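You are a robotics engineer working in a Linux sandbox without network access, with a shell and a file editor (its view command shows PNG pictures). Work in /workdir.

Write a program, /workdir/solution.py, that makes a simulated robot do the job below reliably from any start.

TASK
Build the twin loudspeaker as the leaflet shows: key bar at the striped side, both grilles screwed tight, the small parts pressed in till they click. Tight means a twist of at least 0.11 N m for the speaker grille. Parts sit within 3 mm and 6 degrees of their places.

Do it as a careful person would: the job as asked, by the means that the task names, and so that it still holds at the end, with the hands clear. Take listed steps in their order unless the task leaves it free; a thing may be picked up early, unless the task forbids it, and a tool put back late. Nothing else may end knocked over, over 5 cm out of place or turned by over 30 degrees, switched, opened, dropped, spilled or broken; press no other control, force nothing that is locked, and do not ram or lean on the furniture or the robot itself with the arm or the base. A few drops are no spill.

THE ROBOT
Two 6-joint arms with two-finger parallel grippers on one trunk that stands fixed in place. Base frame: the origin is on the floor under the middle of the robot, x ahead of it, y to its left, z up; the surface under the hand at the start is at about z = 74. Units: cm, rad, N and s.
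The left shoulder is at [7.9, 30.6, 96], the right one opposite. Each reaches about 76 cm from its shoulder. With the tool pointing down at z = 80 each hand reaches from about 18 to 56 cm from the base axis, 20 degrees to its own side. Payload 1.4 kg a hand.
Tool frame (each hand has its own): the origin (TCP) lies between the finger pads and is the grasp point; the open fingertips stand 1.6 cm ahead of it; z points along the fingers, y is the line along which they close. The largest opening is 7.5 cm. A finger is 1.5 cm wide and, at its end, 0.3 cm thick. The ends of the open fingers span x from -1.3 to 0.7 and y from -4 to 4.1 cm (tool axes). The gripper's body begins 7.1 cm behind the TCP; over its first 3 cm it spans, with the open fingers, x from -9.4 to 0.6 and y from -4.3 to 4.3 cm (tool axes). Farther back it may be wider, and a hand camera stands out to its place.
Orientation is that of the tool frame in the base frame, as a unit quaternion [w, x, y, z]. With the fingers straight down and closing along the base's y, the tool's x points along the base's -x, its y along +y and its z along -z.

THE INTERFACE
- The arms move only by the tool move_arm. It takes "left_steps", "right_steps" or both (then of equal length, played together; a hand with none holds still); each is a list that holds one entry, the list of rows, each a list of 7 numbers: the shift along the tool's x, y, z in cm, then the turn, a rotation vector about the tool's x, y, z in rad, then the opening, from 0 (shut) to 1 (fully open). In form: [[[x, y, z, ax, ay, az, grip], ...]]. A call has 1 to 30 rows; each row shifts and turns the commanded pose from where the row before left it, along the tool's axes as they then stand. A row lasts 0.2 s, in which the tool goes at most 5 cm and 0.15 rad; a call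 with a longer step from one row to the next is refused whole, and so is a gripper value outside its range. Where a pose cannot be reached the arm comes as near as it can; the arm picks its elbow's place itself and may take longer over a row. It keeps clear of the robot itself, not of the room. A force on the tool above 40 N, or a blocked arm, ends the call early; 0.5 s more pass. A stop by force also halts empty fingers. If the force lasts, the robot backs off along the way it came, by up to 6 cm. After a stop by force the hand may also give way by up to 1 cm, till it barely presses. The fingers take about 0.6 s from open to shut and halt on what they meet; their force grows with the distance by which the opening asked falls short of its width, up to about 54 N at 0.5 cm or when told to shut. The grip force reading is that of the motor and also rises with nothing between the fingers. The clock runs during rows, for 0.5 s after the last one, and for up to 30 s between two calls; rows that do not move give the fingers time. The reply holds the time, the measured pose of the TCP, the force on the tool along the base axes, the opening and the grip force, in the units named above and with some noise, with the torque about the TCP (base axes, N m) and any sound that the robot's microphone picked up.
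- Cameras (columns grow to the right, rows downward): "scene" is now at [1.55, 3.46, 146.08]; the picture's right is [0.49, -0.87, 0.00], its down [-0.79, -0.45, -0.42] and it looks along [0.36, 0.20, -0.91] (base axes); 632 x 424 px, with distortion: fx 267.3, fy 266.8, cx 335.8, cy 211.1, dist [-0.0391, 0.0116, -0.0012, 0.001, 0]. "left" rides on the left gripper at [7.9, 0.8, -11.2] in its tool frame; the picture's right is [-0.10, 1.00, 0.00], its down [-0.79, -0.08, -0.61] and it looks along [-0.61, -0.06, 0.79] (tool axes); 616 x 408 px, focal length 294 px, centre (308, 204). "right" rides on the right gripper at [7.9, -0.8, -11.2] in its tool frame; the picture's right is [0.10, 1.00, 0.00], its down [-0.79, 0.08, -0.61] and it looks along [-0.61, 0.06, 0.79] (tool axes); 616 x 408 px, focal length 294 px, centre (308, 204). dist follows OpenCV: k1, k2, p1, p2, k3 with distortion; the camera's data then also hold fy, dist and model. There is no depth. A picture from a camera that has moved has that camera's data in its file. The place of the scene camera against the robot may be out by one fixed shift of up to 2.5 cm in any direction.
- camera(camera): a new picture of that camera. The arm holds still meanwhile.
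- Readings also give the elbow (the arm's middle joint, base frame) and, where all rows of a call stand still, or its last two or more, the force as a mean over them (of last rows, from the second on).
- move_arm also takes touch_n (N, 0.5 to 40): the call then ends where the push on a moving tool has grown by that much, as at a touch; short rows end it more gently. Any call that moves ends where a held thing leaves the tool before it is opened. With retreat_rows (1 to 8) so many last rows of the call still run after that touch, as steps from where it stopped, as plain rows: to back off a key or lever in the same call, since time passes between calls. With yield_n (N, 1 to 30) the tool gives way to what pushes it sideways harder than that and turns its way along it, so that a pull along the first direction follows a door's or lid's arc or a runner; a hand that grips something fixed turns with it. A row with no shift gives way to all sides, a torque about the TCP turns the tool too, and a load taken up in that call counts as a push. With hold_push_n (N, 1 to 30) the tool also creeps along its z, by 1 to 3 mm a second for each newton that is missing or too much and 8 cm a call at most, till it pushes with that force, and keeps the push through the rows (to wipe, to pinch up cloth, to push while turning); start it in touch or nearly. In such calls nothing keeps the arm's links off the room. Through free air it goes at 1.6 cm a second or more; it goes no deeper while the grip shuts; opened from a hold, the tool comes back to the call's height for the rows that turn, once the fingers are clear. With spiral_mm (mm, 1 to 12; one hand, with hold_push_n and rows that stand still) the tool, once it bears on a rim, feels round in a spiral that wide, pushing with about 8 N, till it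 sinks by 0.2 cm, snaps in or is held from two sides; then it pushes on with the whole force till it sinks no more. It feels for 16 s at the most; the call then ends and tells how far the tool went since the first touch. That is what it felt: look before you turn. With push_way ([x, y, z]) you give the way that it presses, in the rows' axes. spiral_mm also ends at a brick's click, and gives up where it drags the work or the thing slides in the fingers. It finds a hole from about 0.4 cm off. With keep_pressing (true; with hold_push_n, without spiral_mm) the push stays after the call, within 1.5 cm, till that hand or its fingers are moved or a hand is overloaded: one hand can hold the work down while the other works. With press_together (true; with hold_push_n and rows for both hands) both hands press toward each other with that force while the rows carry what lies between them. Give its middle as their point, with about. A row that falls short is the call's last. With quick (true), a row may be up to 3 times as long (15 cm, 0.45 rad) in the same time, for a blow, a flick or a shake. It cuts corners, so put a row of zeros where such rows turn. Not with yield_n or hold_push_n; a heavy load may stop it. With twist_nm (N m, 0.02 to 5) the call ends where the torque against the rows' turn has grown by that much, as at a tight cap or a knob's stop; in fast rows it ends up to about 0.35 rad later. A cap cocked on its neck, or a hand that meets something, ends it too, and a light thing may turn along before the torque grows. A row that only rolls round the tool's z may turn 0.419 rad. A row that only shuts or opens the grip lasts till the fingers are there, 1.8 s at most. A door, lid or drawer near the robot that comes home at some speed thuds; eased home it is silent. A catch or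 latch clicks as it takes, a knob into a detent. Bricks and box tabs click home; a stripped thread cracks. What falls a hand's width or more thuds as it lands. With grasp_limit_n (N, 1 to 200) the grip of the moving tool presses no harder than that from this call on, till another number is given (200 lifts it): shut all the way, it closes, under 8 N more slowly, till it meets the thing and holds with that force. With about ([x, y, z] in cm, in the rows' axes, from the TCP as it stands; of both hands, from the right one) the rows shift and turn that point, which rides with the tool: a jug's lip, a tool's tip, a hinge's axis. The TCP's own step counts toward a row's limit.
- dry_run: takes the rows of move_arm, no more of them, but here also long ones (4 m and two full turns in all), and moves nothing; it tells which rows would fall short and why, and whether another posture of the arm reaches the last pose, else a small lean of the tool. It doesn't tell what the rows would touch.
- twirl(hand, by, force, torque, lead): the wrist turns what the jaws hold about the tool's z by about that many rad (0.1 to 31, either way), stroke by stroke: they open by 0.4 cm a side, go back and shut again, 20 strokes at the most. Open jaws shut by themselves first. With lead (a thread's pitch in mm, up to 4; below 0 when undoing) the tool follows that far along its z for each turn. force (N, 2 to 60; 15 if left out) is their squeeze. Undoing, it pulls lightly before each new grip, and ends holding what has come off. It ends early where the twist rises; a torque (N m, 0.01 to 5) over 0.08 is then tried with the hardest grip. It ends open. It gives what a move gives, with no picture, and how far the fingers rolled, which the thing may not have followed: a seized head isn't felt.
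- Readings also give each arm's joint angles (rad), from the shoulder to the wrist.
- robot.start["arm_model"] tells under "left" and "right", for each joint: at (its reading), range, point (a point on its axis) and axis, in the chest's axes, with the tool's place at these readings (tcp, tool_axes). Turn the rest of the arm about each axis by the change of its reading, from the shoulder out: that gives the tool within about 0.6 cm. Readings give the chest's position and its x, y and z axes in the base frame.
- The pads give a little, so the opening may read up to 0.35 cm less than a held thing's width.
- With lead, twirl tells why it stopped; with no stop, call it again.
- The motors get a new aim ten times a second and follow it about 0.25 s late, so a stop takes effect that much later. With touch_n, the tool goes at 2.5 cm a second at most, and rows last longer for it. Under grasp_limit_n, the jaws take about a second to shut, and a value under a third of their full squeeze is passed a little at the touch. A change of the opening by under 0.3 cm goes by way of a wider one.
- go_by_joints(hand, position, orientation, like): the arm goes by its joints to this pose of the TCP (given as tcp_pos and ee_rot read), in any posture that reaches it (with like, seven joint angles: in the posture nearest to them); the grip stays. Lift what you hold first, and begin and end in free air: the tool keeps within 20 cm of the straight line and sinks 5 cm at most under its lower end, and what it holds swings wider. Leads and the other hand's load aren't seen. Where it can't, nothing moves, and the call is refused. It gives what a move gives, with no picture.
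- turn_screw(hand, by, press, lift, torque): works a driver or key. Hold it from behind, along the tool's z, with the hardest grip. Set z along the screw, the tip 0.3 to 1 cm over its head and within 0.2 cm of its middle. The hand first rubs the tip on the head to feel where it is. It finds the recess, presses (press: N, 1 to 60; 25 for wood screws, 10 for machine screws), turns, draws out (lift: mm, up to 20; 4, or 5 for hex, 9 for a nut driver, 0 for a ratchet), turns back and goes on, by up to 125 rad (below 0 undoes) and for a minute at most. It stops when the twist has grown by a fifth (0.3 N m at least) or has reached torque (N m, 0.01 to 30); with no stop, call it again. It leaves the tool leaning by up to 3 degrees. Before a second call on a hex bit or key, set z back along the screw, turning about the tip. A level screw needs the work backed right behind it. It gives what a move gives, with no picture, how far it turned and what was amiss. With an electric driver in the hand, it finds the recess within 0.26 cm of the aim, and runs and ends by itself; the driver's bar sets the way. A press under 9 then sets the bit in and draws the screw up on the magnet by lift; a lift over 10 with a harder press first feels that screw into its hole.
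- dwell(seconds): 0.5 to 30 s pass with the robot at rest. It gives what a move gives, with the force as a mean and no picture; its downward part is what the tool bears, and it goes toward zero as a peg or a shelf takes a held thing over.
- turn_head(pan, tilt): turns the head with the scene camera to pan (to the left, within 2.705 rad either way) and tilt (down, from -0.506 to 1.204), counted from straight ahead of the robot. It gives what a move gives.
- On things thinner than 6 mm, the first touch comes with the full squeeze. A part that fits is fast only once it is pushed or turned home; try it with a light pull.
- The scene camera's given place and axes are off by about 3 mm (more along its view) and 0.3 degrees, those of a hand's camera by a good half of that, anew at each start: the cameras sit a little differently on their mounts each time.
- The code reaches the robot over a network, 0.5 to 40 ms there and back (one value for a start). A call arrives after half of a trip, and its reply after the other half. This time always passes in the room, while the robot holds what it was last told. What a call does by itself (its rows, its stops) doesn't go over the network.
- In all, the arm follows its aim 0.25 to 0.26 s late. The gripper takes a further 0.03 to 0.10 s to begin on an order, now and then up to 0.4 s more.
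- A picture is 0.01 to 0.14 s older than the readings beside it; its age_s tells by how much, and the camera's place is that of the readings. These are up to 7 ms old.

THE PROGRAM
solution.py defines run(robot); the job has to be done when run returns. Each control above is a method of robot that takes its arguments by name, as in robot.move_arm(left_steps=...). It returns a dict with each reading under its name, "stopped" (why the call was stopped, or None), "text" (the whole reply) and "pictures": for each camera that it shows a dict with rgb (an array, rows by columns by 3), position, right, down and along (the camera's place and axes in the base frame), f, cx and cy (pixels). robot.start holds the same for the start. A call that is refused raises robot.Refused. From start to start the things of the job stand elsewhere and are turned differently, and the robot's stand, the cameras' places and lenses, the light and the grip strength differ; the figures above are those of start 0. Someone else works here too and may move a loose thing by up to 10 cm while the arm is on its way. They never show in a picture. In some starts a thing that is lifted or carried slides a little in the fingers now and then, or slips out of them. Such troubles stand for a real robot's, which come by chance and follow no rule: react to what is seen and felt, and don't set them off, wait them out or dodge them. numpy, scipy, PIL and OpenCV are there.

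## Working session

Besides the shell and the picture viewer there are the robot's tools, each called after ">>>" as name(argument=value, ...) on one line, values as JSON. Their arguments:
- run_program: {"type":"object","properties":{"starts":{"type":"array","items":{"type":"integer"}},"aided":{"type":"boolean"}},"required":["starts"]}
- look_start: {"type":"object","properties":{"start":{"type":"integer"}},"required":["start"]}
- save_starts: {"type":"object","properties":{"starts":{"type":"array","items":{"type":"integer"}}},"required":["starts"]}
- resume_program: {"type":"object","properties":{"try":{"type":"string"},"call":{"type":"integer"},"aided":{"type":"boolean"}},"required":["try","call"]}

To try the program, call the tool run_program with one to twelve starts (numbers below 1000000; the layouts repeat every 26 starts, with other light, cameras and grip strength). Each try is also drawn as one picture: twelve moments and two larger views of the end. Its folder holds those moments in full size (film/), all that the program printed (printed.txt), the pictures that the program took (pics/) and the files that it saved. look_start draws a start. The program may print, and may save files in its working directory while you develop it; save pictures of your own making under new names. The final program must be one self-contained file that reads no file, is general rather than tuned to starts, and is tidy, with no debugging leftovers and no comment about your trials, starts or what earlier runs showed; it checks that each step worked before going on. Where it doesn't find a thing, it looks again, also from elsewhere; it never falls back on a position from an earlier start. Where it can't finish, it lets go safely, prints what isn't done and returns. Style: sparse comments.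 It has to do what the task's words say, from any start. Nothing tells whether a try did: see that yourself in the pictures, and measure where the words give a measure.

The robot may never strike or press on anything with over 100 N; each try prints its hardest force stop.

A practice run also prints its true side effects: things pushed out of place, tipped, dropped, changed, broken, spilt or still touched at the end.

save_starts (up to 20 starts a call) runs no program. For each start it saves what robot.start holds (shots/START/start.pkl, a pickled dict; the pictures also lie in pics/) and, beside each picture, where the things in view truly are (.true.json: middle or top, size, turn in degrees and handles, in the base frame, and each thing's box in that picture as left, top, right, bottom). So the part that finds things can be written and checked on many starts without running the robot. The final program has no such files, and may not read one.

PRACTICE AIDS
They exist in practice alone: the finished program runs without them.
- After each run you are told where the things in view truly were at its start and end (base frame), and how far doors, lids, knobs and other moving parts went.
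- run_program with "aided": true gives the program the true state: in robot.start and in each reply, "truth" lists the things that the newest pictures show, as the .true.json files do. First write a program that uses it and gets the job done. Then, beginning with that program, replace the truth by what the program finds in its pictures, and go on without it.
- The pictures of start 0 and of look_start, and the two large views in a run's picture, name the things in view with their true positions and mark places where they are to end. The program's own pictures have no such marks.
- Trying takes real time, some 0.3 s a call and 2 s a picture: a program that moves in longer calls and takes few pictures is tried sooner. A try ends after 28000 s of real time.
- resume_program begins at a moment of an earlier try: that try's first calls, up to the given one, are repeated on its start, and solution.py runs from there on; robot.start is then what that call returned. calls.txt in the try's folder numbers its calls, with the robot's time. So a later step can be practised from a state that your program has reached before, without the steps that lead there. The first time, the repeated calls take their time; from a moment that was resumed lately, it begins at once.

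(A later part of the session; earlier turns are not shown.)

```bash
cd /workdir; ls; wc -l src/*.py dev/*.py; cat mk.sh; cat src/a_geom.py
```

```text
__pycache__
cal1.py
cal2.py
cal20.pkl
cal25.pkl
cal3.py
cal4.py
col.py
col2.py
data.py
dev
f1.py
f2.py
f3.py
fit_case.py
fit_finger.py
fit_parts.py
grid.py
lib.py
mk.sh
mont.py
pics
runs
shots
solution.py
src
start0
sv.py
t1.py
truths.py
v
  151 src/a_geom.py
  339 src/b_track.py
   60 src/c_hand.py
  178 src/d_parts.py
   71 src/e_belief.py
  234 src/f_arm.py
   96 src/g_things.py
  170 src/h_find.py
  159 src/i_sight.py
  266 src/j_motion.py
   80 dev/base0.py
   52 dev/dbg.py
   12 dev/t1.py
   62 dev/t_collect.py
   22 dev/t_servo.py
   17 dev/t_survey.py
 1969 total
#!/bin/bash
# concatenate src (+ an optional dev file that overrides run) into solution.py
cat src/*.py "$@" > solution.py; python -m py_compile solution.py
import numpy as np
import cv2
from scipy import ndimage
from scipy.optimize import least_squares, linear_sum_assignment
from scipy.spatial.transform import Rotation

PI = np.pi
SIDES = {"left": -1, "right": 1}
DOWN = np.diag([-1.0, 1.0, -1.0])
UP = np.array([0.0, 0.0, 1.0])
TABLE = 74.0


# ---------------------------------------------------------------- geometry

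def rx(a):
    c, s = np.cos(a), np.sin(a)
    return np.array([[1, 0, 0], [0, c, -s], [0, s, c]])


def ry(a):
    c, s = np.cos(a), np.sin(a)
    return np.array([[c, 0, s], [0, 1, 0], [-s, 0, c]])


def rz(a):
    c, s = np.cos(a), np.sin(a)
    return np.array([[c, -s, 0], [s, c, 0], [0, 0, 1]])


def rotm(v):
    return cv2.Rodrigues(np.asarray(v, float))[0]


def rotv(R):
    return Rotation.from_matrix(R).as_rotvec()


def wrap(a, period=2 * PI):
    return (a + period / 2) % period - period / 2


def norm(v, axis=-1):
    return np.linalg.norm(v, axis=axis)


def unit(v):
    v = np.asarray(v, float)
    return v / np.maximum(norm(v), 1e-9)[..., None]


def skew(v):
    return np.array([[0, -v[2], v[1]], [v[2], 0, -v[0]], [-v[1], v[0], 0]])


class Pose:
    def __init__(self, p=(0, 0, 0), R=None):
        self.p = np.array(p, float)
        self.R = np.eye(3) if R is None else np.array(R, float)

    def __matmul__(self, o):
        return Pose(self.p + self.R @ o.p, self.R @ o.R)

    def __call__(self, pts):
        return np.asarray(pts, float) @ self.R.T + self.p

    @property
    def inv(self):
        return Pose(-self.R.T @ self.p, self.R.T)

    @property
    def yaw(self):
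        return np.arctan2(self.R[1, 0] - self.R[0, 1], self.R[0, 0] + self.R[1, 1])

    @property
    def tilt(self):
        return np.arccos(np.clip(self.R[2, 2], -1, 1))

    def shifted(self, d):
        return Pose(self.p + d, self.R)

    def nudged(self, x):
        """Shift by x[:3] and turn by x[3:] about its own origin, both in the parent's axes."""
        return Pose(self.p + x[:3], rotm(x[3:]) @ self.R)

    def minus(self, o):
        return np.r_[self.p - o.p, rotv(self.R @ o.R.T)]


def flat(x, y, yaw=0.0, z=TABLE):
    return Pose([x, y, z], rz(yaw))


# ---------------------------------------------------------------- kinematics

Q_LO = np.array([-2.583, -1.536, 0.035, -1.536, 0.035, -2.059])
Q_HI = np.array([3.019, 2.059, 3.054, 1.536, 3.107, 2.059])
WRIST_TCP = np.array([4.4, 0.0, 16.63])
UPPER, FORE, BEND = 26.4, np.hypot(6, 24.5), np.arctan2(6, 24.5)


def shoulder(side):
    return np.array([6.0, -30.0 * SIDES[side], 96.0])


def chain(side, q):
    """Joint points, joint axes and the tool's pose."""
    s = SIDES[side]
    A = rz(s * q[0])
    p1 = shoulder(side)
    p2 = p1 + 2 * A[:, 0]
    p3 = p2 + UPPER * (A @ ry(q[1]))[:, 2]
    p4 = p3 + A @ ry(q[1] + q[2]) @ [-6, 0, 24.5]
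    B = A @ ry(q[1] + q[2] + q[3])
    w = p4 + 7.4 * B[:, 2]
    R = B @ rx(s * (q[4] - PI / 2)) @ rz(s * q[5])
    axes = [s * UP, A[:, 1], A[:, 1], A[:, 1], s * B[:, 0], s * R[:, 2]]
    return np.array([p1, p2, p3, p4, w, w]), np.array(axes), Pose(w + R @ WRIST_TCP, R)


def fk(side, q):
    return chain(side, q)[2]


def jacobian(side, q):
    pts, axes, tool = chain(side, q)
    return np.vstack([np.cross(axes, tool.p - pts).T, axes.T])


def ik(side, pose):
    s = SIDES[side]
    w = pose.p - pose.R @ WRIST_TCP - shoulder(side)
    a = np.arctan2(w[1], w[0])
    M = rz(-a) @ pose.R
    pitch = np.arctan2(M[0, 2], M[2, 2]) % (2 * PI)
    r, z = np.hypot(w[0], w[1]) - 2 - 7.4 * np.sin(pitch), w[2] - 7.4 * np.cos(pitch)
    c = (r * r + z * z - UPPER ** 2 - FORE ** 2) / (2 * UPPER * FORE)
    if abs(c) > 1:
        return None
    e = np.arccos(c)
    q2 = np.arctan2(r, z) - np.arctan2(FORE * np.sin(e), UPPER + FORE * c)
    return np.array([s * a, q2, e + BEND, pitch - q2 - e - BEND,
                     PI / 2 + s * np.arcsin(np.clip(-M[1, 2], -1, 1)), s * np.arctan2(M[1, 0], M[1, 1])])


def cam_mount(side):
    s = SIDES[side]
    along = unit([-0.609, 0.06 * s, 0.791])
    right = np.array([0.0975 * s, 0.995, 0.0])
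    right = unit(right - along * (along @ right))
    return Pose([7.92, -0.75 * s, -11.22], np.c_[right, np.cross(along, right), along])
```

```bash
cd /workdir; cat src/b_track.py src/c_hand.py
```

```text
# ---------------------------------------------------------------- shapes and edge tracking

ANY, LIGHT, DARK, TEAL, RED, BLUE, GREEN, YELLOW, GREY = range(9)
CUES = unit([(0, 0, 0), (1, 1, 1), (-1, -1, -1), (-1, 0.35, 0.65), (1, -0.6, -0.4), (-0.7, -0.3, 1),
             (-0.8, 1, -0.2), (0.6, 0.4, -1), (1, -0.5, -0.5)])


def circle(x, y, r, z, n=16):
    a = np.arange(n) * 2 * PI / n
    return np.c_[x + r * np.cos(a), y + r * np.sin(a), np.full(n, z)]


class Shape:
    """Solids that hide things and sampled edges, in a part's own frame.

    Seen from above, an edge has the part's material on its left. Its cues tell how that side differs
    from the other: one for when both faces at the edge show, one for when it is an outline."""

    def __init__(self, gap=0.25):
        self.gap = gap
        self.boxes, self.drums, self.cones, self.lumps = [], [], [], []
        self.E = np.zeros((0, 11))
        self.pen(1).paint(None)

    def paint(self, colour):
        self.colour = colour
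        return self

    def lump(self, P):
        if self.colour:
            self.lumps.append((np.array(P, float), self.colour))
        return self

    def pen(self, weight, crease=ANY, outline=None, under=False, rounded=0.0):
        self.ink = [weight, crease, crease if outline is None else outline, -1 if under else 1, rounded]
        return self

    def add(self, P, T):
        self.E = np.r_[self.E, np.c_[P, T, np.tile(self.ink, (len(P), 1))]]
        return self

    def line(self, a, b, trim=0.06):
        a, b = np.array(a, float), np.array(b, float)
        d, t = norm(b - a) - 2 * trim, unit(b - a)
        n = max(1, int(round(d / self.gap)))
        return self.add(a + t * (trim + (np.arange(n)[:, None] + 0.5) * d / n), np.tile(t, (n, 1)))

    def rect(self, x, y, hx, hy, z, trim=0.06, hole=False):
        xy = [(x - hx, y - hy), (x + hx, y - hy), (x + hx, y + hy), (x - hx, y + hy)][::-1 if hole else 1]
        for a, b in zip(xy, xy[1:] + xy[:1]):
            self.line([*a, z], [*b, z], trim)
        return self

    def uprights(self, x, y, hx, hy, z0, z1):
        for a, b in ((1, 1), (1, -1), (-1, 1), (-1, -1)):
            self.line([x + a * hx, y + b * hy, z0], [x + a * hx, y + b * hy, z1])
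        return self

    def ring(self, x, y, r, z, hole=False):
        n = max(12, int(round(2 * PI * r / self.gap)))
        a = (np.arange(n) + 0.5) * 2 * PI / n
        return self.add(np.c_[x + r * np.cos(a), y + r * np.sin(a), np.full(n, z)],
                        np.c_[-np.sin(a), np.cos(a), np.zeros(n)] * (-1 if hole else 1))

    def flank(self, x, y, r0, z0, r1, z1):
        self.cones.append((x, y, r0, z0, r1, z1, self.ink))
        return self

    def box(self, x, y, hx, hy, z0, z1, holes=()):
        self.boxes.append((np.array([x - hx, y - hy, z0]), np.array([x + hx, y + hy, z1]), holes))
        return self.lump([(x + a, y + b, z) for a in (-hx, hx) for b in (-hy, hy) for z in (z0, z1)])

    def drum(self, x, y, r, z0, z1, bore=0.0):
        self.drums.append((x, y, r, z0, z1, bore))
        return self.lump(np.r_[circle(x, y, r, z0), circle(x, y, r, z1)])

    def turned(self, r, z0, z1, side, top=LIGHT, rounded=0.0):
        """A cylinder about the z axis with its edges."""
        self.drum(0, 0, r - 0.1 * rounded, z0, z1 - 0.3 * rounded)
        self.pen(1, top, top if side == ANY else side, rounded=rounded).ring(0, 0, r, z1)
        weight = 0.5 if side == ANY else 1
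        return self.pen(weight, ANY, side, True).ring(0, 0, r, z0).pen(weight, side).flank(0, 0, r, z0, r, z1 - rounded)

    def block(self, hx, hy, z0, z1, side, rounded=0.0):
        cut, trim = 0.3 * rounded, rounded + 0.06
        self.box(0, 0, hx - cut, hy - cut, z0 + cut, z1 - cut)
        self.pen(1, LIGHT, LIGHT if side == ANY else side, rounded=rounded).rect(0, 0, hx, hy, z1, trim)
        return self.pen(0.5 if side == ANY else 1, ANY, side, True, rounded).rect(0, 0, hx, hy, z0, trim)

    def distance(self, P):
        """How far each point is from the nearest solid; below zero inside it."""
        out = np.full(len(P), np.inf)
        for lo, hi, _ in self.boxes:
            d = np.maximum(lo - P, P - hi)
            out = np.minimum(out, norm(np.maximum(d, 0)) + np.minimum(d.max(1), 0))
        for x, y, r, z0, z1, bore in self.drums:
            s = np.hypot(P[:, 0] - x, P[:, 1] - y)
            a, b = np.maximum(s - r, bore - s if bore else -r), np.maximum(z0 - P[:, 2], P[:, 2] - z1)
            out = np.minimum(out, np.hypot(np.maximum(a, 0), np.maximum(b, 0)) + np.minimum(np.maximum(a, b), 0))
        return out

    def edges(self, eye):
        """Points, tangents, weights and cues of all samples, with the outlines of round bodies seen from eye."""
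        rows = [self.E]
        for x, y, r0, z0, r1, z1, ink in self.cones:
            d = np.hypot(eye[0] - x, eye[1] - y)
            c = (r0 * (z1 - z0) + (r1 - r0) * (eye[2] - z0)) / max(d * (z1 - z0), 1e-6)
            if abs(c) < 0.95:
                n = max(2, int(round(np.hypot(z1 - z0, r1 - r0) / self.gap)))
                u = ((np.arange(n) + 0.5) / n)[:, None]
                for s in (1, -1):
                    a = np.arctan2(eye[1] - y, eye[0] - x) + s * np.arccos(c)
                    lo = np.array([x + r0 * np.cos(a), y + r0 * np.sin(a), z0])
                    hi = np.array([x + r1 * np.cos(a), y + r1 * np.sin(a), z1])
                    rows.append(np.c_[lo + u * (hi - lo), np.tile([*(s * unit(hi - lo)), *ink], (n, 1))])
        E = np.concatenate(rows)
        P, T = E[:, :3], E[:, 3:6]
        above = np.where((eye[2] > P[:, 2]) | (T[:, 2] != 0), 1, -1)
        out = np.cross(T, UP)
        crease = ((out * (eye - P)).sum(1) > 0.3) & (above == E[:, 9])
        corner, graze = out + E[:, 9:10] * UP, unit(np.cross(T, eye - P))
        bulge = np.where(crease[:, None], corner * 0.707, graze * np.sign((graze * corner).sum(1))[:, None])
        return (P + E[:, 10:] * (bulge - corner), T * above[:, None], E[:, 6] * np.where(crease & (E[:, 10] > 0.06), 0.3, 1),
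                np.where(crease, E[:, 7], E[:, 8]).astype(int))

    def hides(self, P, eye, grow=-0.012):
        """Which of the points P lie behind a solid, seen from eye."""
        D = eye - P
        D = np.where(np.abs(D) < 1e-9, 1e-9, D)
        out = np.zeros(len(P), bool)

        def inside(t, x, y, r):
            return np.hypot(P[:, 0] + t * D[:, 0] - x, P[:, 1] + t * D[:, 1] - y) < r

        for lo, hi, holes in self.boxes:
            a, b = (lo - grow - P) / D, (hi + grow - P) / D
            t0, t1 = np.maximum(np.minimum(a, b).max(1), 0), np.minimum(np.maximum(a, b).min(1), 1)
            hit = t0 < t1
            for x, y, r in holes:
                hit &= ~(inside(t0, x, y, r - grow) & inside(t1, x, y, r - grow))
            out |= hit
        dd = D[:, 0] ** 2 + D[:, 1] ** 2
        for x, y, r, z0, z1, bore in self.drums:
            ox, oy = P[:, 0] - x, P[:, 1] - y
            mid = -(ox * D[:, 0] + oy * D[:, 1]) / dd
            half = np.sqrt(np.maximum(mid ** 2 - (ox ** 2 + oy ** 2 - (r + grow) ** 2) / dd, 0))
            a, b = (z0 - grow - P[:, 2]) / D[:, 2], (z1 + grow - P[:, 2]) / D[:, 2]
            t0 = np.maximum(np.maximum(mid - half, np.minimum(a, b)), 0)
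            t1 = np.minimum(np.minimum(mid + half, np.maximum(a, b)), 1)
            hit = t0 < t1
            if bore:
                hit &= ~(inside(t0, x, y, bore - grow) & inside(t1, x, y, bore - grow))
            out |= hit
        return out


class View:
    """A picture, its lens, and the camera's pose as far as it is known."""

    def __init__(self, pic):
        self.rgb = np.ascontiguousarray(pic["rgb"])
        self.h, self.w = self.rgb.shape[:2]
        self.f = np.array([pic["f"], pic.get("fy", pic["f"])], float)
        self.c = np.array([pic["cx"], pic["cy"]], float) - 0.5
        self.dist = np.array(pic["dist"], float) if "dist" in pic else None
        U, _, V = np.linalg.svd(np.c_[pic["right"], pic["down"], pic["along"]])
        self.told = Pose(pic["position"], U @ V)
        self.cam = self.told
        self.blind = np.zeros((self.h, self.w), bool)
        self.soft = cv2.GaussianBlur(self.rgb.astype(np.float32), (0, 0), 0.6)
        self.tone = 110 * np.log(1 + self.soft / 40)
        self.slope = self.owner = self.errors = self.colours = None

    def lens(self, Q):
        x = Q[..., :2] / np.maximum(Q[..., 2:], 0.5)
        if self.dist is not None:
            k1, k2, p1, p2, k3 = self.dist
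            r = np.minimum((x ** 2).sum(-1), 3.0)
            a, b = x[..., 0], x[..., 1]
            g = 1 + r * (k1 + r * (k2 + r * k3))
            x = np.stack([a * g + 2 * p1 * a * b + p2 * (r + 2 * a * a),
                          b * g + p1 * (r + 2 * b * b) + 2 * p2 * a * b], -1)
        return x * self.f + self.c

    def project(self, P):
        return self.lens(self.cam.inv(P))

    def ray(self, uv):
        x = (np.asarray(uv, float) - self.c) / self.f
        one = np.ones(x.shape[:-1] + (1,))
        y = x
        for _ in range(0 if self.dist is None else 6):
            y = y + x - (self.lens(np.concatenate([y, one], -1)) - self.c) / self.f
        return np.concatenate([y, one], -1) @ self.cam.R.T

    def at_height(self, uv, z):
        d = self.ray(uv)
        return self.cam.p + d * ((z - self.cam.p[2]) / np.minimum(d[..., 2:], -1e-3))

    def clear(self, uv, border=3):
        u, v = uv[..., 0], uv[..., 1]
        ok = (u > border) & (u < self.w - 1 - border) & (v > border) & (v < self.h - 1 - border)
        return ok & ~self.blind[np.clip(np.rint(v), 0, self.h - 1).astype(int),
                                np.clip(np.rint(u), 0, self.w - 1).astype(int)]

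    def sample(self, uv, img=None):
        uv = np.asarray(uv, np.float32)
        flat_uv = uv.reshape(-1, 2)
        pad = np.zeros((-len(flat_uv) % 512, 2), np.float32)
        grid = np.r_[flat_uv, pad].reshape(-1, 512, 2)
        img = self.tone if img is None else img
        out = cv2.remap(img, grid, None, cv2.INTER_LINEAR, borderMode=cv2.BORDER_REPLICATE)
        return out.reshape(-1, *img.shape[2:])[:len(flat_uv)].reshape(*uv.shape[:-1], *img.shape[2:])

    def outline(self, shape, pose, others=()):
        """The visible edge samples of a shape: points, pixels, inward pixel normals, weights and cues."""
        eye = pose.inv(self.cam.p)
        P, T, W, C = shape.edges(eye)
        Q = self.cam.inv(pose(P))
        uv = self.lens(Q)
        k = np.flatnonzero(self.clear(uv) & (Q[:, 2] > 3))
        k = k[~shape.hides(P[k], eye)]
        for other, at, grow in others:
            k = k[~other.hides(at.inv(pose(P[k])), at.inv(self.cam.p), grow)]
        t = (self.project(pose(P[k] + 0.01 * T[k])) - uv[k]) * 100 * shape.gap
        return P[k], uv[k], unit(t)[:, ::-1] * [1, -1], W[k] * np.minimum(norm(t) / 3, 1), C[k]

    def snap(self, uv, n, cue, reach):
        """Offset to the likeliest edge near each sample, and its strength."""
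        s = np.arange(-reach - 1, reach + 1.25, 0.5)
        t = n[:, ::-1] * [1, -1]
        pts = uv[:, None, None] + s[None, :, None, None] * n[:, None, None] \
            + np.array([-1.0, 0, 1.0])[None, None, :, None] * t[:, None, None]
        prof = self.sample(pts, self.soft).mean(2)
        step = (prof[:, 2:] - prof[:, :-2]) / np.sqrt(3)
        gain = 110 / (40 + prof[:, 1:-1])

        def strength(step):
            return np.where(cue[:, None] == ANY, norm(step), (step * CUES[cue][:, None]).sum(2))

        g = strength(step * gain)
        ok = self.clear(pts[:, 1:-1, 1], 1)
        mid = g[:, 1:-1]
        peak = (mid >= g[:, :-2]) & (mid > g[:, 2:]) & (mid > 0) & ok[:, :-2] & ok[:, 2:]
        score = peak * mid / (np.abs(mid) + 8) * np.exp(-0.7 * (s[2:-2] / reach) ** 2)
        i, j = np.arange(len(uv)), score.argmax(1) + 1
        found, g = score.max(1) > 0, strength(step * gain[i, j][:, None])
        j = np.clip(j - 1 + np.argmax([g[i, j - 1], g[i, j], g[i, j + 1]], 0), 1, g.shape[1] - 2)
        a, b, c = g[i, j - 1], g[i, j], g[i, j + 1]
        return found * (s[j + 1] + np.clip(0.25 * (a - c) / np.minimum(a - 2 * b + c, -1e-6), -0.5, 0.5)), b * found

    def shift_scores(self, uv, n, w, cue, reach):
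        """How well the samples lie on edges, for every picture shift up to reach."""
        r = int(min(reach, 79))
        if self.slope is None:
            self.slope = [np.pad(cv2.Sobel(self.tone, cv2.CV_32F, i, 1 - i, scale=0.125 / 3 ** 0.5)
                                 * ~self.blind[..., None], ((80, 80), (80, 80), (0, 0))) for i in (1, 0)]
        px = np.rint(uv).astype(int) + 80
        lo, hi = px.min(0) - r, px.max(0) + r + 1
        gx, gy = (g[lo[1]:hi[1], lo[0]:hi[0]] for g in self.slope)
        way = np.rint(np.arctan2(n[:, 1], n[:, 0]) / (PI / 8)).astype(int) % np.where(cue == ANY, 8, 16)
        total = np.zeros((2 * r + 1, 2 * r + 1), np.float32)
        for c in set(cue):
            ax, ay = (gx, gy) if c == ANY else (g @ CUES[c].astype(np.float32) for g in (gx, gy))
            for k in set(way[cue == c]):
                co, si = float(np.cos(k * PI / 8)), float(np.sin(k * PI / 8))
                across, along = ax * co + ay * si, ay * co - ax * si
                g = (across ** 2 - along ** 2).sum(2) if c == ANY else across * np.abs(across) - along ** 2
                g = np.maximum(g, 0)
                g = cv2.GaussianBlur(g / (g + 6), (0, 0), 0.8)
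                pick = (cue == c) & (way == k)
                for (u, v), wk in zip(px[pick] - lo, w[pick]):
                    total += wk * g[v - r:v + r + 1, u - r:u + r + 1]
        return total / max(w.sum(), 1e-6)


class Fit:
    def __init__(self, pose, info, match, count):
        self.pose, self.info, self.match, self.count = pose, info, match, count

    def __repr__(self):
        return "match %.2f of %d" % (self.match, self.count)


def prior_info(sigma):
    return np.diag(1 / np.asarray(sigma, float) ** 2)


def track(view, shape, start, info, others=(), reaches=(5, 3, 2, 1.5, 1.5), mean=None):
    """Refine a shape's pose in a view; info is the prior's information about mean."""
    pose, mean = start, mean or start
    H, match, total = np.zeros((6, 6)), 0.0, 0.0
    for reach in reaches:
        P, uv, n, w, cue = view.outline(shape, pose, others)
        if len(P) < 6:
            return Fit(pose, np.zeros((6, 6)), 0.0, 0)
        d, g = view.snap(uv, n, cue, reach)
        goal = ((uv + d[:, None] * n) * n).sum(1)
        sure = g * g / (g * g + 25)
        X = pose(P)
        dn = np.stack([((view.project(X + e * 0.01) - uv) * n).sum(1) * 100 for e in np.eye(3)], 1)
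        J = np.c_[dn, np.cross(X - pose.p, dn)]
        scale = min(1.0, 60 / w.sum()) / 0.5 ** 2
        for width in (reach, 0.7 * reach, 0.5 * reach):
            r = goal - (view.project(pose(P)) * n).sum(1)
            k = scale * w * sure / (1 + (r / max(width, 0.6)) ** 2) ** 2
            H = J.T @ (J * k[:, None])
            pose = pose.nudged(np.linalg.solve(H + info, J.T @ (k * r) + info @ mean.minus(pose)))
        r = goal - (view.project(pose(P)) * n).sum(1)
        total = w.sum()
        match = (w * g * g / (g * g + 4) * np.exp(-(r / 0.9) ** 2)).sum() / total
    return Fit(pose, H, match, total)


def seek(view, shape, start, info, reach, others=(), turns=(0.0,), reaches=(5, 4, 3, 2, 1.5, 1.5), tries=3):
    """Like track, after a coarse search over picture shifts and turns about the vertical."""
    found = []
    for a in turns:
        pose = start.nudged([0, 0, 0, 0, 0, a])
        P, uv, n, w, cue = view.outline(shape, pose, others)
        if len(P) < 6:
            continue
        k = slice(None, None, max(1, len(P) // 300))
        score = view.shift_scores(uv[k], n[k], w[k], cue[k], reach)
        peaks = np.argwhere(score == ndimage.maximum_filter(score, 5))
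        for v, u in peaks[np.argsort(-score[tuple(peaks.T)])[:tries]]:
            found.append((score[v, u], pose, pose(P).mean(0), np.array([u, v]) - len(score) // 2))
    best = Fit(start, np.zeros((6, 6)), 0.0, 0)
    for _, pose, mid, shift in sorted(found, key=lambda f: -f[0])[:tries]:
        at = view.project(mid)
        G = np.stack([(view.project(mid + e * 0.01) - at) * 100 for e in np.eye(3)], 1)
        J = np.c_[G, -G @ skew(mid - pose.p)]
        pose = pose.nudged(np.linalg.solve(J.T @ J + info, J.T @ shift))
        fit = track(view, shape, pose, info, others, reaches, start)
        if fit.match > best.match:
            best = fit
    return best


# ---------------------------------------------------------------- the hand

OPEN = 7.5
TIP = 1.58


def finger_shape(width):
    """The outlines of both fingers as their own camera sees them."""
    S = Shape(0.14).pen(1, DARK)
    outer = [(0.593, 0.31, 1.4), (0.593, 0.782, -1.2), (0.593, 2.041, -4.2)]
    inner = [(-4.483, 0.189, -3), (-2.554, 0.088, -0.6), (-1.704, 0.046, 0.4), (-0.777, 0.013, 1.2)]
    for s in (1, -1):
        for line in (outer, inner, [(0.593, 0.24, 1.503), (0.593, 0.02, 1.503)]):
            P = ((np.array(line) + [0, width / 2, 0]) * [1, s, 1])[::-s]
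            for a, b in zip(P, P[1:]):
                S.line(a, b, 0.01)
    return S


def gripper_mask(view, mount, width):
    """The pixels of a hand camera that its own gripper covers."""
    mask = np.zeros((view.h, view.w), np.uint8)
    mask[284:] = 1
    tip = [(0.6, 0, 1.5), (0.6, 0.28, 1.5), (-0.4, 0, 1.55), (-0.4, 0.28, 1.55)]
    mid = [(0.6, 0.1, -1.2), (0.6, 0.78, -1.2), (-1.68, 0.05, 0.4), (-3.05, 0.12, -1.2)]
    root = [(0.6, 2.3, -4.8), (0.6, 2.65, -5.5), (0.6, 2.65, -7), (0.6, 0.3, -5.5), (-6.6, 0.3, -5.5)]
    for s in (1, -1):
        for part in (tip + mid, mid + root):
            pts = (np.array(part) + [0, width / 2, 0]) * [1, s, 1]
            cv2.fillConvexPoly(mask, cv2.convexHull(np.rint(view.lens(mount.inv(pts))).astype(np.int32)), 1)
    return cv2.dilate(mask, np.ones((3, 3), np.uint8)) > 0


def finger_surface():
    pts = []
    for z in (TIP, 1.25, 0.85, 0.4, -0.1, -0.7, -1.4, -2.1, -2.9, -3.8, -4.8, -6):
        back = np.interp(z, [-7, -5.5, 0.4, 1.2, TIP], [-7.2, -6.6, -1.7, -0.8, -0.45])
        thick = np.interp(z, [-5.5, -1.2, TIP], [2.6, 0.78, 0.28])
        xs = np.linspace(back, 0.6, int(min(2.5 + (0.6 - back) / 0.8, 6)))
        pts += [(x, thick, z) for x in xs] + [(x, 0, z) for x in (back, 0.6)]
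    return np.array(pts)


FINGER = finger_surface()


def finger_points(width):
    one = FINGER + [0, width / 2, 0]
    return np.r_[one, one * [1, -1, 1]]


def body_points(side):
    """Points of the gripper's body, wrist and camera, and how much room each needs around it."""
    body = [(x, y, -7.1) for x in (-9.4, -7, -4.5, -2, 0.7) for y in (-5.5, -3.3, -1.1, 1.1, 3.3, 5.5)]
    body += [(x, y, -10.2) for x in (-9.4, 0.7) for y in (-5.5, 0, 5.5)]
    wrist = [(-4.4, 0, z) for z in (-14, -18, -22, -26)]
    lens = cam_mount(side)([(x, y, z) for x in (-1.2, 1.2) for y in (-1.2, 1.2) for z in (-2.4, 0)])
    return np.r_[body, wrist, lens, [(2, 0, -13), (5, 0, -12.6)]], np.r_[[0.5] * 36, [5] * 4, [0.1] * 8, 1.2, 1.2]
```

```bash
cd /workdir; cat src/d_parts.py src/e_belief.py
```

```text
# ---------------------------------------------------------------- the parts
# Each frame has its origin under the part's middle. The case's striped side faces -y.

POSTS = [(a * 9.9, b * 4.4) for a in (-1, 1) for b in (1, -1)]
COLLARS = [(-6.4, 1.2), (6.4, 1.2)]
KEYS = {"red": -5.0, "white": -2.2, "yellow": 0.6, "knob": 4.6}
SOCKET = (-2.2, 0.5)
DECK = 4.4


def case_shape():
    S = Shape().paint("teal").box(0, 0, 11.1, 5.6, 0, 0.4)
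    for s in (1, -1):
        S.box(0, s * 5.69, 11.3, 0.11, 0, 5).box(s * 11.19, 0, 0.11, 5.8, 0, 5)
    S.pen(1, LIGHT, TEAL).rect(0, 0, 11.28, 5.78, 5, 0.4)
    S.pen(0.7, LIGHT).rect(0, 0, 11.055, 5.555, 5, 0.3, hole=True)
    S.paint(None)
    for x, y in POSTS:
        S.box(x, y, 0.795, 0.795, 0.4, 4.41).pen(1, LIGHT).rect(x, y, 0.795, 0.795, 4.41, 0.25)
        S.pen(1.5, LIGHT).rect(x, y, 0.29, 0.29, 4.41, 0.05, hole=True)
    S.pen(0.7, LIGHT)
    for x, y, u, v, half in ((5, 3.8, 2.79, 1.47, 0.45), (-5, 3.8, 2.79, 1.47, 0.45), (-4.8, -1.4, 3.79, 2.13, 0.7)):
        for a in (1, -1):
            for b in (1, -1):
                for bar in ((x + a * u, y + b * (v - half + 0.09), 0.09, half),
                            (x + a * (u - half + 0.09), y + b * v, half, 0.09)):
                    S.box(*bar, 0.4, 1.31).rect(*bar, 1.31, 0.1)
    for a in (1, -1):
        S.ring(4.8 + a * 2.7, -1.4 + a * 1.7, 0.29, 0.85)
    return S


def baffle_shape(loose):
    S = Shape().paint("slate")
    holes = [(*c, 1.955) for c in COLLARS] + [(0, 3.3, 1.03), (0, -0.5, 1.03)] + [(*p, 0.32) for p in POSTS]
    S.box(0, 0, 10.94, 5.44, 0.02, 0.48, holes)
    if loose:
        S.pen(1, LIGHT, DARK).rect(0, 0, 10.94, 5.44, 0.48, 0.2).pen(1, DARK).rect(0, 0, 10.94, 5.44, 0.02, 0.2)
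    for x, y, r in holes:
        S.pen(1 if r > 1 else 2, LIGHT, DARK if loose else ANY).ring(x, y, r, 0.48, hole=True)
        if loose:
            S.pen(1, DARK).ring(x, y, r, 0.02, hole=True)
    S.pen(0.6, LIGHT)
    for x, y in COLLARS:
        S.drum(x, y, 2.495, 0.48, 0.92, 2.31).ring(x, y, 2.495, 0.92).ring(x, y, 2.31, 0.92, hole=True)
    S.box(0, -3.8, 6.6, 1.2, 0.48, 1.4).rect(0, -3.8, 6.6, 1.2, 1.4, 0.3)
    for name, x in KEYS.items():
        S.pen(2, LIGHT).ring(x, -3.8, 0.32, 1.4, hole=True)
        if name != "knob":
            S.pen(1.2, LIGHT).ring(x, -3.8, 0.72, 1.4, hole=True).ring(x, -3.8, 0.91, 1.4)
    return S


def pin_shape(paint, cue, r, z0, z1, rounded):
    S = Shape(0.12).paint(paint).drum(0, 0, 0.25, 0, z0).turned(r, z0, z1, cue, rounded=rounded)
    return S.pen(0.5, cue).flank(0, 0, 0.25, 0.1, 0.25, z0).pen(0.5, ANY, cue, True).ring(0, 0, 0.22, 0)


def tube_shape():
    S = Shape(0.16).paint("orange").drum(0, 0, 0.98, 0, 2.8).turned(1.35, 2.8, 3.4, RED, rounded=0.04)
    S.pen(1, RED).flank(0, 0, 0.98, 0.1, 0.98, 2.8).pen(1, ANY, RED, True).ring(0, 0, 0.98, 0)
    return S.pen(1, LIGHT).ring(0, 0, 0.825, 3.4, hole=True)


def tweeter_shape():
    S = Shape(0.16).paint("steel").drum(0, 0, 0.98, 0, 1.11).turned(1.35, 1.11, 1.73, ANY, ANY, 0.13)
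    S.pen(0.5).flank(0, 0, 0.98, 0.1, 0.98, 1.11).pen(0.5, under=True).ring(0, 0, 0.98, 0)
    S.paint("black").lump(np.r_[circle(0, 0, 0.78, 1.73), circle(0, 0, 0.45, 2.07), [(0, 0, 2.2)]])
    return S.paint(None).drum(0, 0, 0.6, 1.73, 1.98).pen(1.5, LIGHT).ring(0, 0, 0.79, 1.73, hole=True)


def driver_shape():
    S = Shape(0.22).paint("steel").drum(0, 0, 1.28, 0, 1.02).pen(0.5).flank(0, 0, 1.28, 0, 1.28, 1.02).ring(0, 0, 1.28, 0)
    S.paint("black").lump(np.r_[circle(0, 0, 1.3, 1.02), circle(0, 0, 2.06, 2.31)]).turned(2.2, 2.31, 3, DARK)
    S.paint(None).drum(0, 0, 1.28, 1.02, 2.31).drum(0, 0, 1.65, 1.7, 2.31)
    return S.flank(0, 0, 1.3, 1.02, 2.06, 2.31).pen(1, ANY, DARK, True).ring(0, 0, 1.28, 1.02)


def grille_shape():
    return Shape().paint("cream").turned(2.95, 0, 1.0, ANY).drum(0, 0, 2.5, 1.0, 1.12)


def pad_shape():
    return Shape(0.2).paint("foam").block(2.5, 1.2, 0.05, 1.95, ANY, 0.05).pen(0.5).uprights(0, 0, 2.5, 1.2, 0.1, 1.9)


def battery_shape():
    S = Shape(0.22).paint("blue").block(3.5, 1.86, 0, 1.8, BLUE, 0.55)
    return S.paint("white").box(0, 0, 0.82, 1.22, 1.7, 1.8).pen(1, BLUE).rect(0, 0, 0.82, 1.22, 1.8, hole=True)


def radio_shape():
    S = Shape(0.12).paint("black").box(0, 0, 0.15, 0.6, 0, 0.6).paint("red").box(0, 0, 0.92, 1.3, 0.6, 0.7)
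    S.pen(1, ANY, RED, True).rect(0, 0, 0.92, 1.3, 0.62).pen(1, ANY, RED).rect(0, 0, 0.92, 1.3, 0.7)
    S.box(0, 0, 0.8, 1.12, 0.7, 1.35).pen(1, LIGHT, RED).rect(0, 0, 0.8, 1.12, 1.35)
    return S.paint("steel").box(0, 0, 0.61, 0.82, 1.35, 1.38).pen(1.5, RED).rect(0, 0, 0.61, 0.82, 1.38, hole=True)


def amplifier_shape():
    S = Shape(0.18).paint("green").box(0, 0, 3.3, 2.3, 0, 0.16)
    S.pen(1, LIGHT, GREEN).rect(0, 0, 3.3, 2.3, 0.16, 0.15).pen(1, ANY, GREEN, True).rect(0, 0, 3.3, 2.3, 0, 0.15)
    S.paint("steel").box(0.5, 0, 1.11, 1.11, 0.16, 1.35).pen(0.6, GREY).rect(0.5, 0, 1.11, 1.11, 0.16)
    S.pen(0.6, LIGHT).rect(0.5, 0, 1.11, 1.11, 1.35)
    S.paint("black").box(*SOCKET, 0.44, 0.95, 0.16, 0.83).pen(1, LIGHT, GREY).rect(*SOCKET, 0.44, 0.95, 0.83)
    S.pen(1, DARK).rect(*SOCKET, 0.44, 0.95, 0.16).pen(1, LIGHT).rect(*SOCKET, 0.17, 0.63, 0.83, 0.02, hole=True)
    for s in (1, -1):
        S.pen(1.5, GREEN).ring(s * 2.7, s * 1.7, 0.21, 0.16, hole=True)
    for y in (-0.55, -1.52):
        S.drum(2.65, y, 0.36, 0.16, 1.3).pen(0.4, GREY).ring(2.65, y, 0.36, 1.3).flank(2.65, y, 0.36, 0.16, 0.36, 1.3)
    return S


def rack_shape():
    return Shape(0.3).paint("navy").block(10.05, 4.38, 0, 1.17, BLUE)


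def leaflet_shape():
    S = Shape().paint("white").lump([(x, y, z) for y in (-21, 21) for x, z in ((0, 0), (15, 24.5), (18, 0))]).paint(None)
    for u in np.arange(12) / 12:
        S.box(9 + 7 * u, 0, 9 - 7 * u, 20.7, 25 * u, 25 * u + 2.1)
    return S


class Kind:
    """period is the turn about z that leaves the part as it was, 0 for a round one.
    A grip is a point between the pads, the way they close (None for any), the width, and how far out on the fingers."""

    def __init__(self, shape, count, period, grips=(), mass=0.01):
        self.shape, self.count, self.period, self.grips, self.mass = shape, count, period, grips, mass
        self.hull = np.concatenate([P for P, _ in shape.lumps])
        self.size = np.ptp(self.hull, axis=0).max()
        bulk = [np.ptp(P, axis=0).prod() for P, _ in shape.lumps]
        self.centre = np.average([P.mean(0) for P, _ in shape.lumps], 0, bulk)
        self.radius = norm(self.hull - self.centre).max()
        self.skin = np.r_[self.hull, shape.E[::4, :3]] if self.size > 4.5 else self.hull
        self.paints = {colour for _, colour in shape.lumps}
        self.rests = [np.eye(3)]
        for turn, span in ((rx, 181), (ry, 181 if period else 0)):
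            ways = [turn(a) for a in np.radians(np.arange(-2, span + 4, 2))]
            high = [((self.centre - self.hull) @ R[2]).max() for R in ways]
            self.rests += [ways[i] for i in range(8, len(ways) - 1) if high[i - 1] > high[i] <= high[i + 1]]

    def resting(self, x, y, R, floor=TABLE):
        """The pose with the centre over x, y and the lowest point on the floor."""
        return Pose(np.r_[[x, y] - (R @ self.centre)[:2], floor - (self.hull @ R[2]).min() * (R[2, 2] < 0.9999)], R)


def kinds():
    def round_kind(shape, count, z, width, out):
        return Kind(shape, count, 0, [((0, 0, z), None, width, out)])

    walls = [((x, s * 5.67, 4.0), PI / 2, 0.25, 0.6) for s in (1, -1) for x in (0, -2, 2, -4, 4, -6, 6)]
    walls += [((s * 11.17, y, 3.7), 0, 0.25, 0.6) for s in (1, -1) for y in (0, -1.5, 1.5)]
    out = {
        "case": Kind(case_shape(), 1, 2 * PI, walls, 0.27),
        "rack": Kind(rack_shape(), 1, PI),
        "leaflet": Kind(leaflet_shape(), 1, 2 * PI),
        "baffle": Kind(baffle_shape(True), 1, 2 * PI, [((x, -3.8, 1.05), PI / 2, 2.4, 1.15) for x in (0, -1.5, 1.5, -3, 3)], 0.12),
        "pad": Kind(pad_shape(), 2, PI, [((0, 0, 1.5), 0, 5.0, 1.0), ((0, 0, 1.3), PI / 2, 2.4, 0.8)]),
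        "battery": Kind(battery_shape(), 1, PI, [((0, 0, 1.0), PI / 2, 3.7, 0.9)], 0.06),
        "amplifier": Kind(amplifier_shape(), 1, 2 * PI, [((0.5, 0, 0.9), PI / 2, 2.2, 1.1)], 0.02),
        "radio": Kind(radio_shape(), 1, PI, [((0, 0, 1.1), PI / 2, 2.24, 1.25), ((0, 0, 1.1), 0, 1.6, 1.25)]),
        "rivet": round_kind(pin_shape("cream", ANY, 0.7, 1.46, 1.95, 0.11), 4, 1.7, 1.4, 1.2),
        "driver": round_kind(driver_shape(), 2, 2.66, 4.4, 1.2),
        "grille": round_kind(grille_shape(), 2, 0.65, 5.9, 1.2),
        "tube": round_kind(tube_shape(), 1, 3.1, 2.7, 1.2),
        "tweeter": round_kind(tweeter_shape(), 1, 1.42, 2.7, 1.2),
        "knob": round_kind(pin_shape("silver", BLUE, 1.0, 0.9, 2.2, 0.15), 1, 1.6, 2.0, 1.05),
    }
    for name, cue in (("yellow", YELLOW), ("white", BLUE), ("red", RED)):
        out[name] = round_kind(pin_shape(name, cue, 0.7, 0.85, 1.55, 0.14), 1, 1.25, 1.4, 1.2)
    return out


KINDS = kinds()
SEATED_BAFFLE = baffle_shape(False)


# ---------------------------------------------------------------- what is believed

class Belief:
    """One Kalman filter over the errors of the arms and cameras and the poses of all things."""

    def __init__(self):
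        self.x, self.P, self.things, self.spare = np.zeros(0), np.zeros((0, 0)), [], []

    def block(self, sigma):
        n, m = len(self.x), len(sigma)
        if not self.spare:
            self.x, self.P = np.pad(self.x, (0, m)), np.pad(self.P, (0, m))
        at = self.spare.pop() if self.spare else slice(n, n + m)
        self.reset(at, sigma)
        return at

    def release(self, at):
        self.spare.append(at)

    def reset(self, at, sigma):
        self.P[at] = self.P[:, at] = 0
        self.loosen(at, sigma)

    def loosen(self, at, sigma):
        self.P[at, at] += np.diag(np.square(sigma))

    def fade(self, at, keep, sigma):
        self.x[at] *= keep
        self.P[at] *= keep
        self.P[:, at] *= keep
        self.loosen(at, np.asarray(sigma) * np.sqrt(1 - keep ** 2))

    def rows(self, *parts):
        G = np.zeros((len(parts[0][1]), len(self.x)))
        for at, J in parts:
            G[:, at] += J
        return G

    def spread(self, G):
        return G @ self.P @ G.T

    def redefine(self, at, G):
        """From now on the states at stand for G x."""
        self.P[at] = G @ self.P
        self.P[:, at] = self.P @ G.T

    def know(self, G, change, sigma):
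        """G x is found to be off by change, give or take sigma."""
        K = self.P @ G.T @ np.linalg.inv(self.spread(G) + np.diag(np.square(sigma)))
        self.update(K @ change, K @ G @ self.P)

    def learn(self, G, S, change, info):
        """G x had the covariance S, and a measurement with that information has moved it by change."""
        K = self.P @ G.T @ np.linalg.inv(S)
        self.update(K @ change, K @ (S - np.linalg.inv(np.linalg.inv(S) + info)) @ K.T)

    def update(self, step, gain):
        self.x += step
        self.P -= (gain + gain.T) / 2
        for thing in self.things:
            thing.local = thing.local.nudged(self.x[thing.at])
            self.x[thing.at] = 0


def carried(point, to):
    """Maps a small shift and turn about point to the same motion about to."""
    T = np.eye(6)
    T[:3, 3:] = -skew(to - point)
    return T
```

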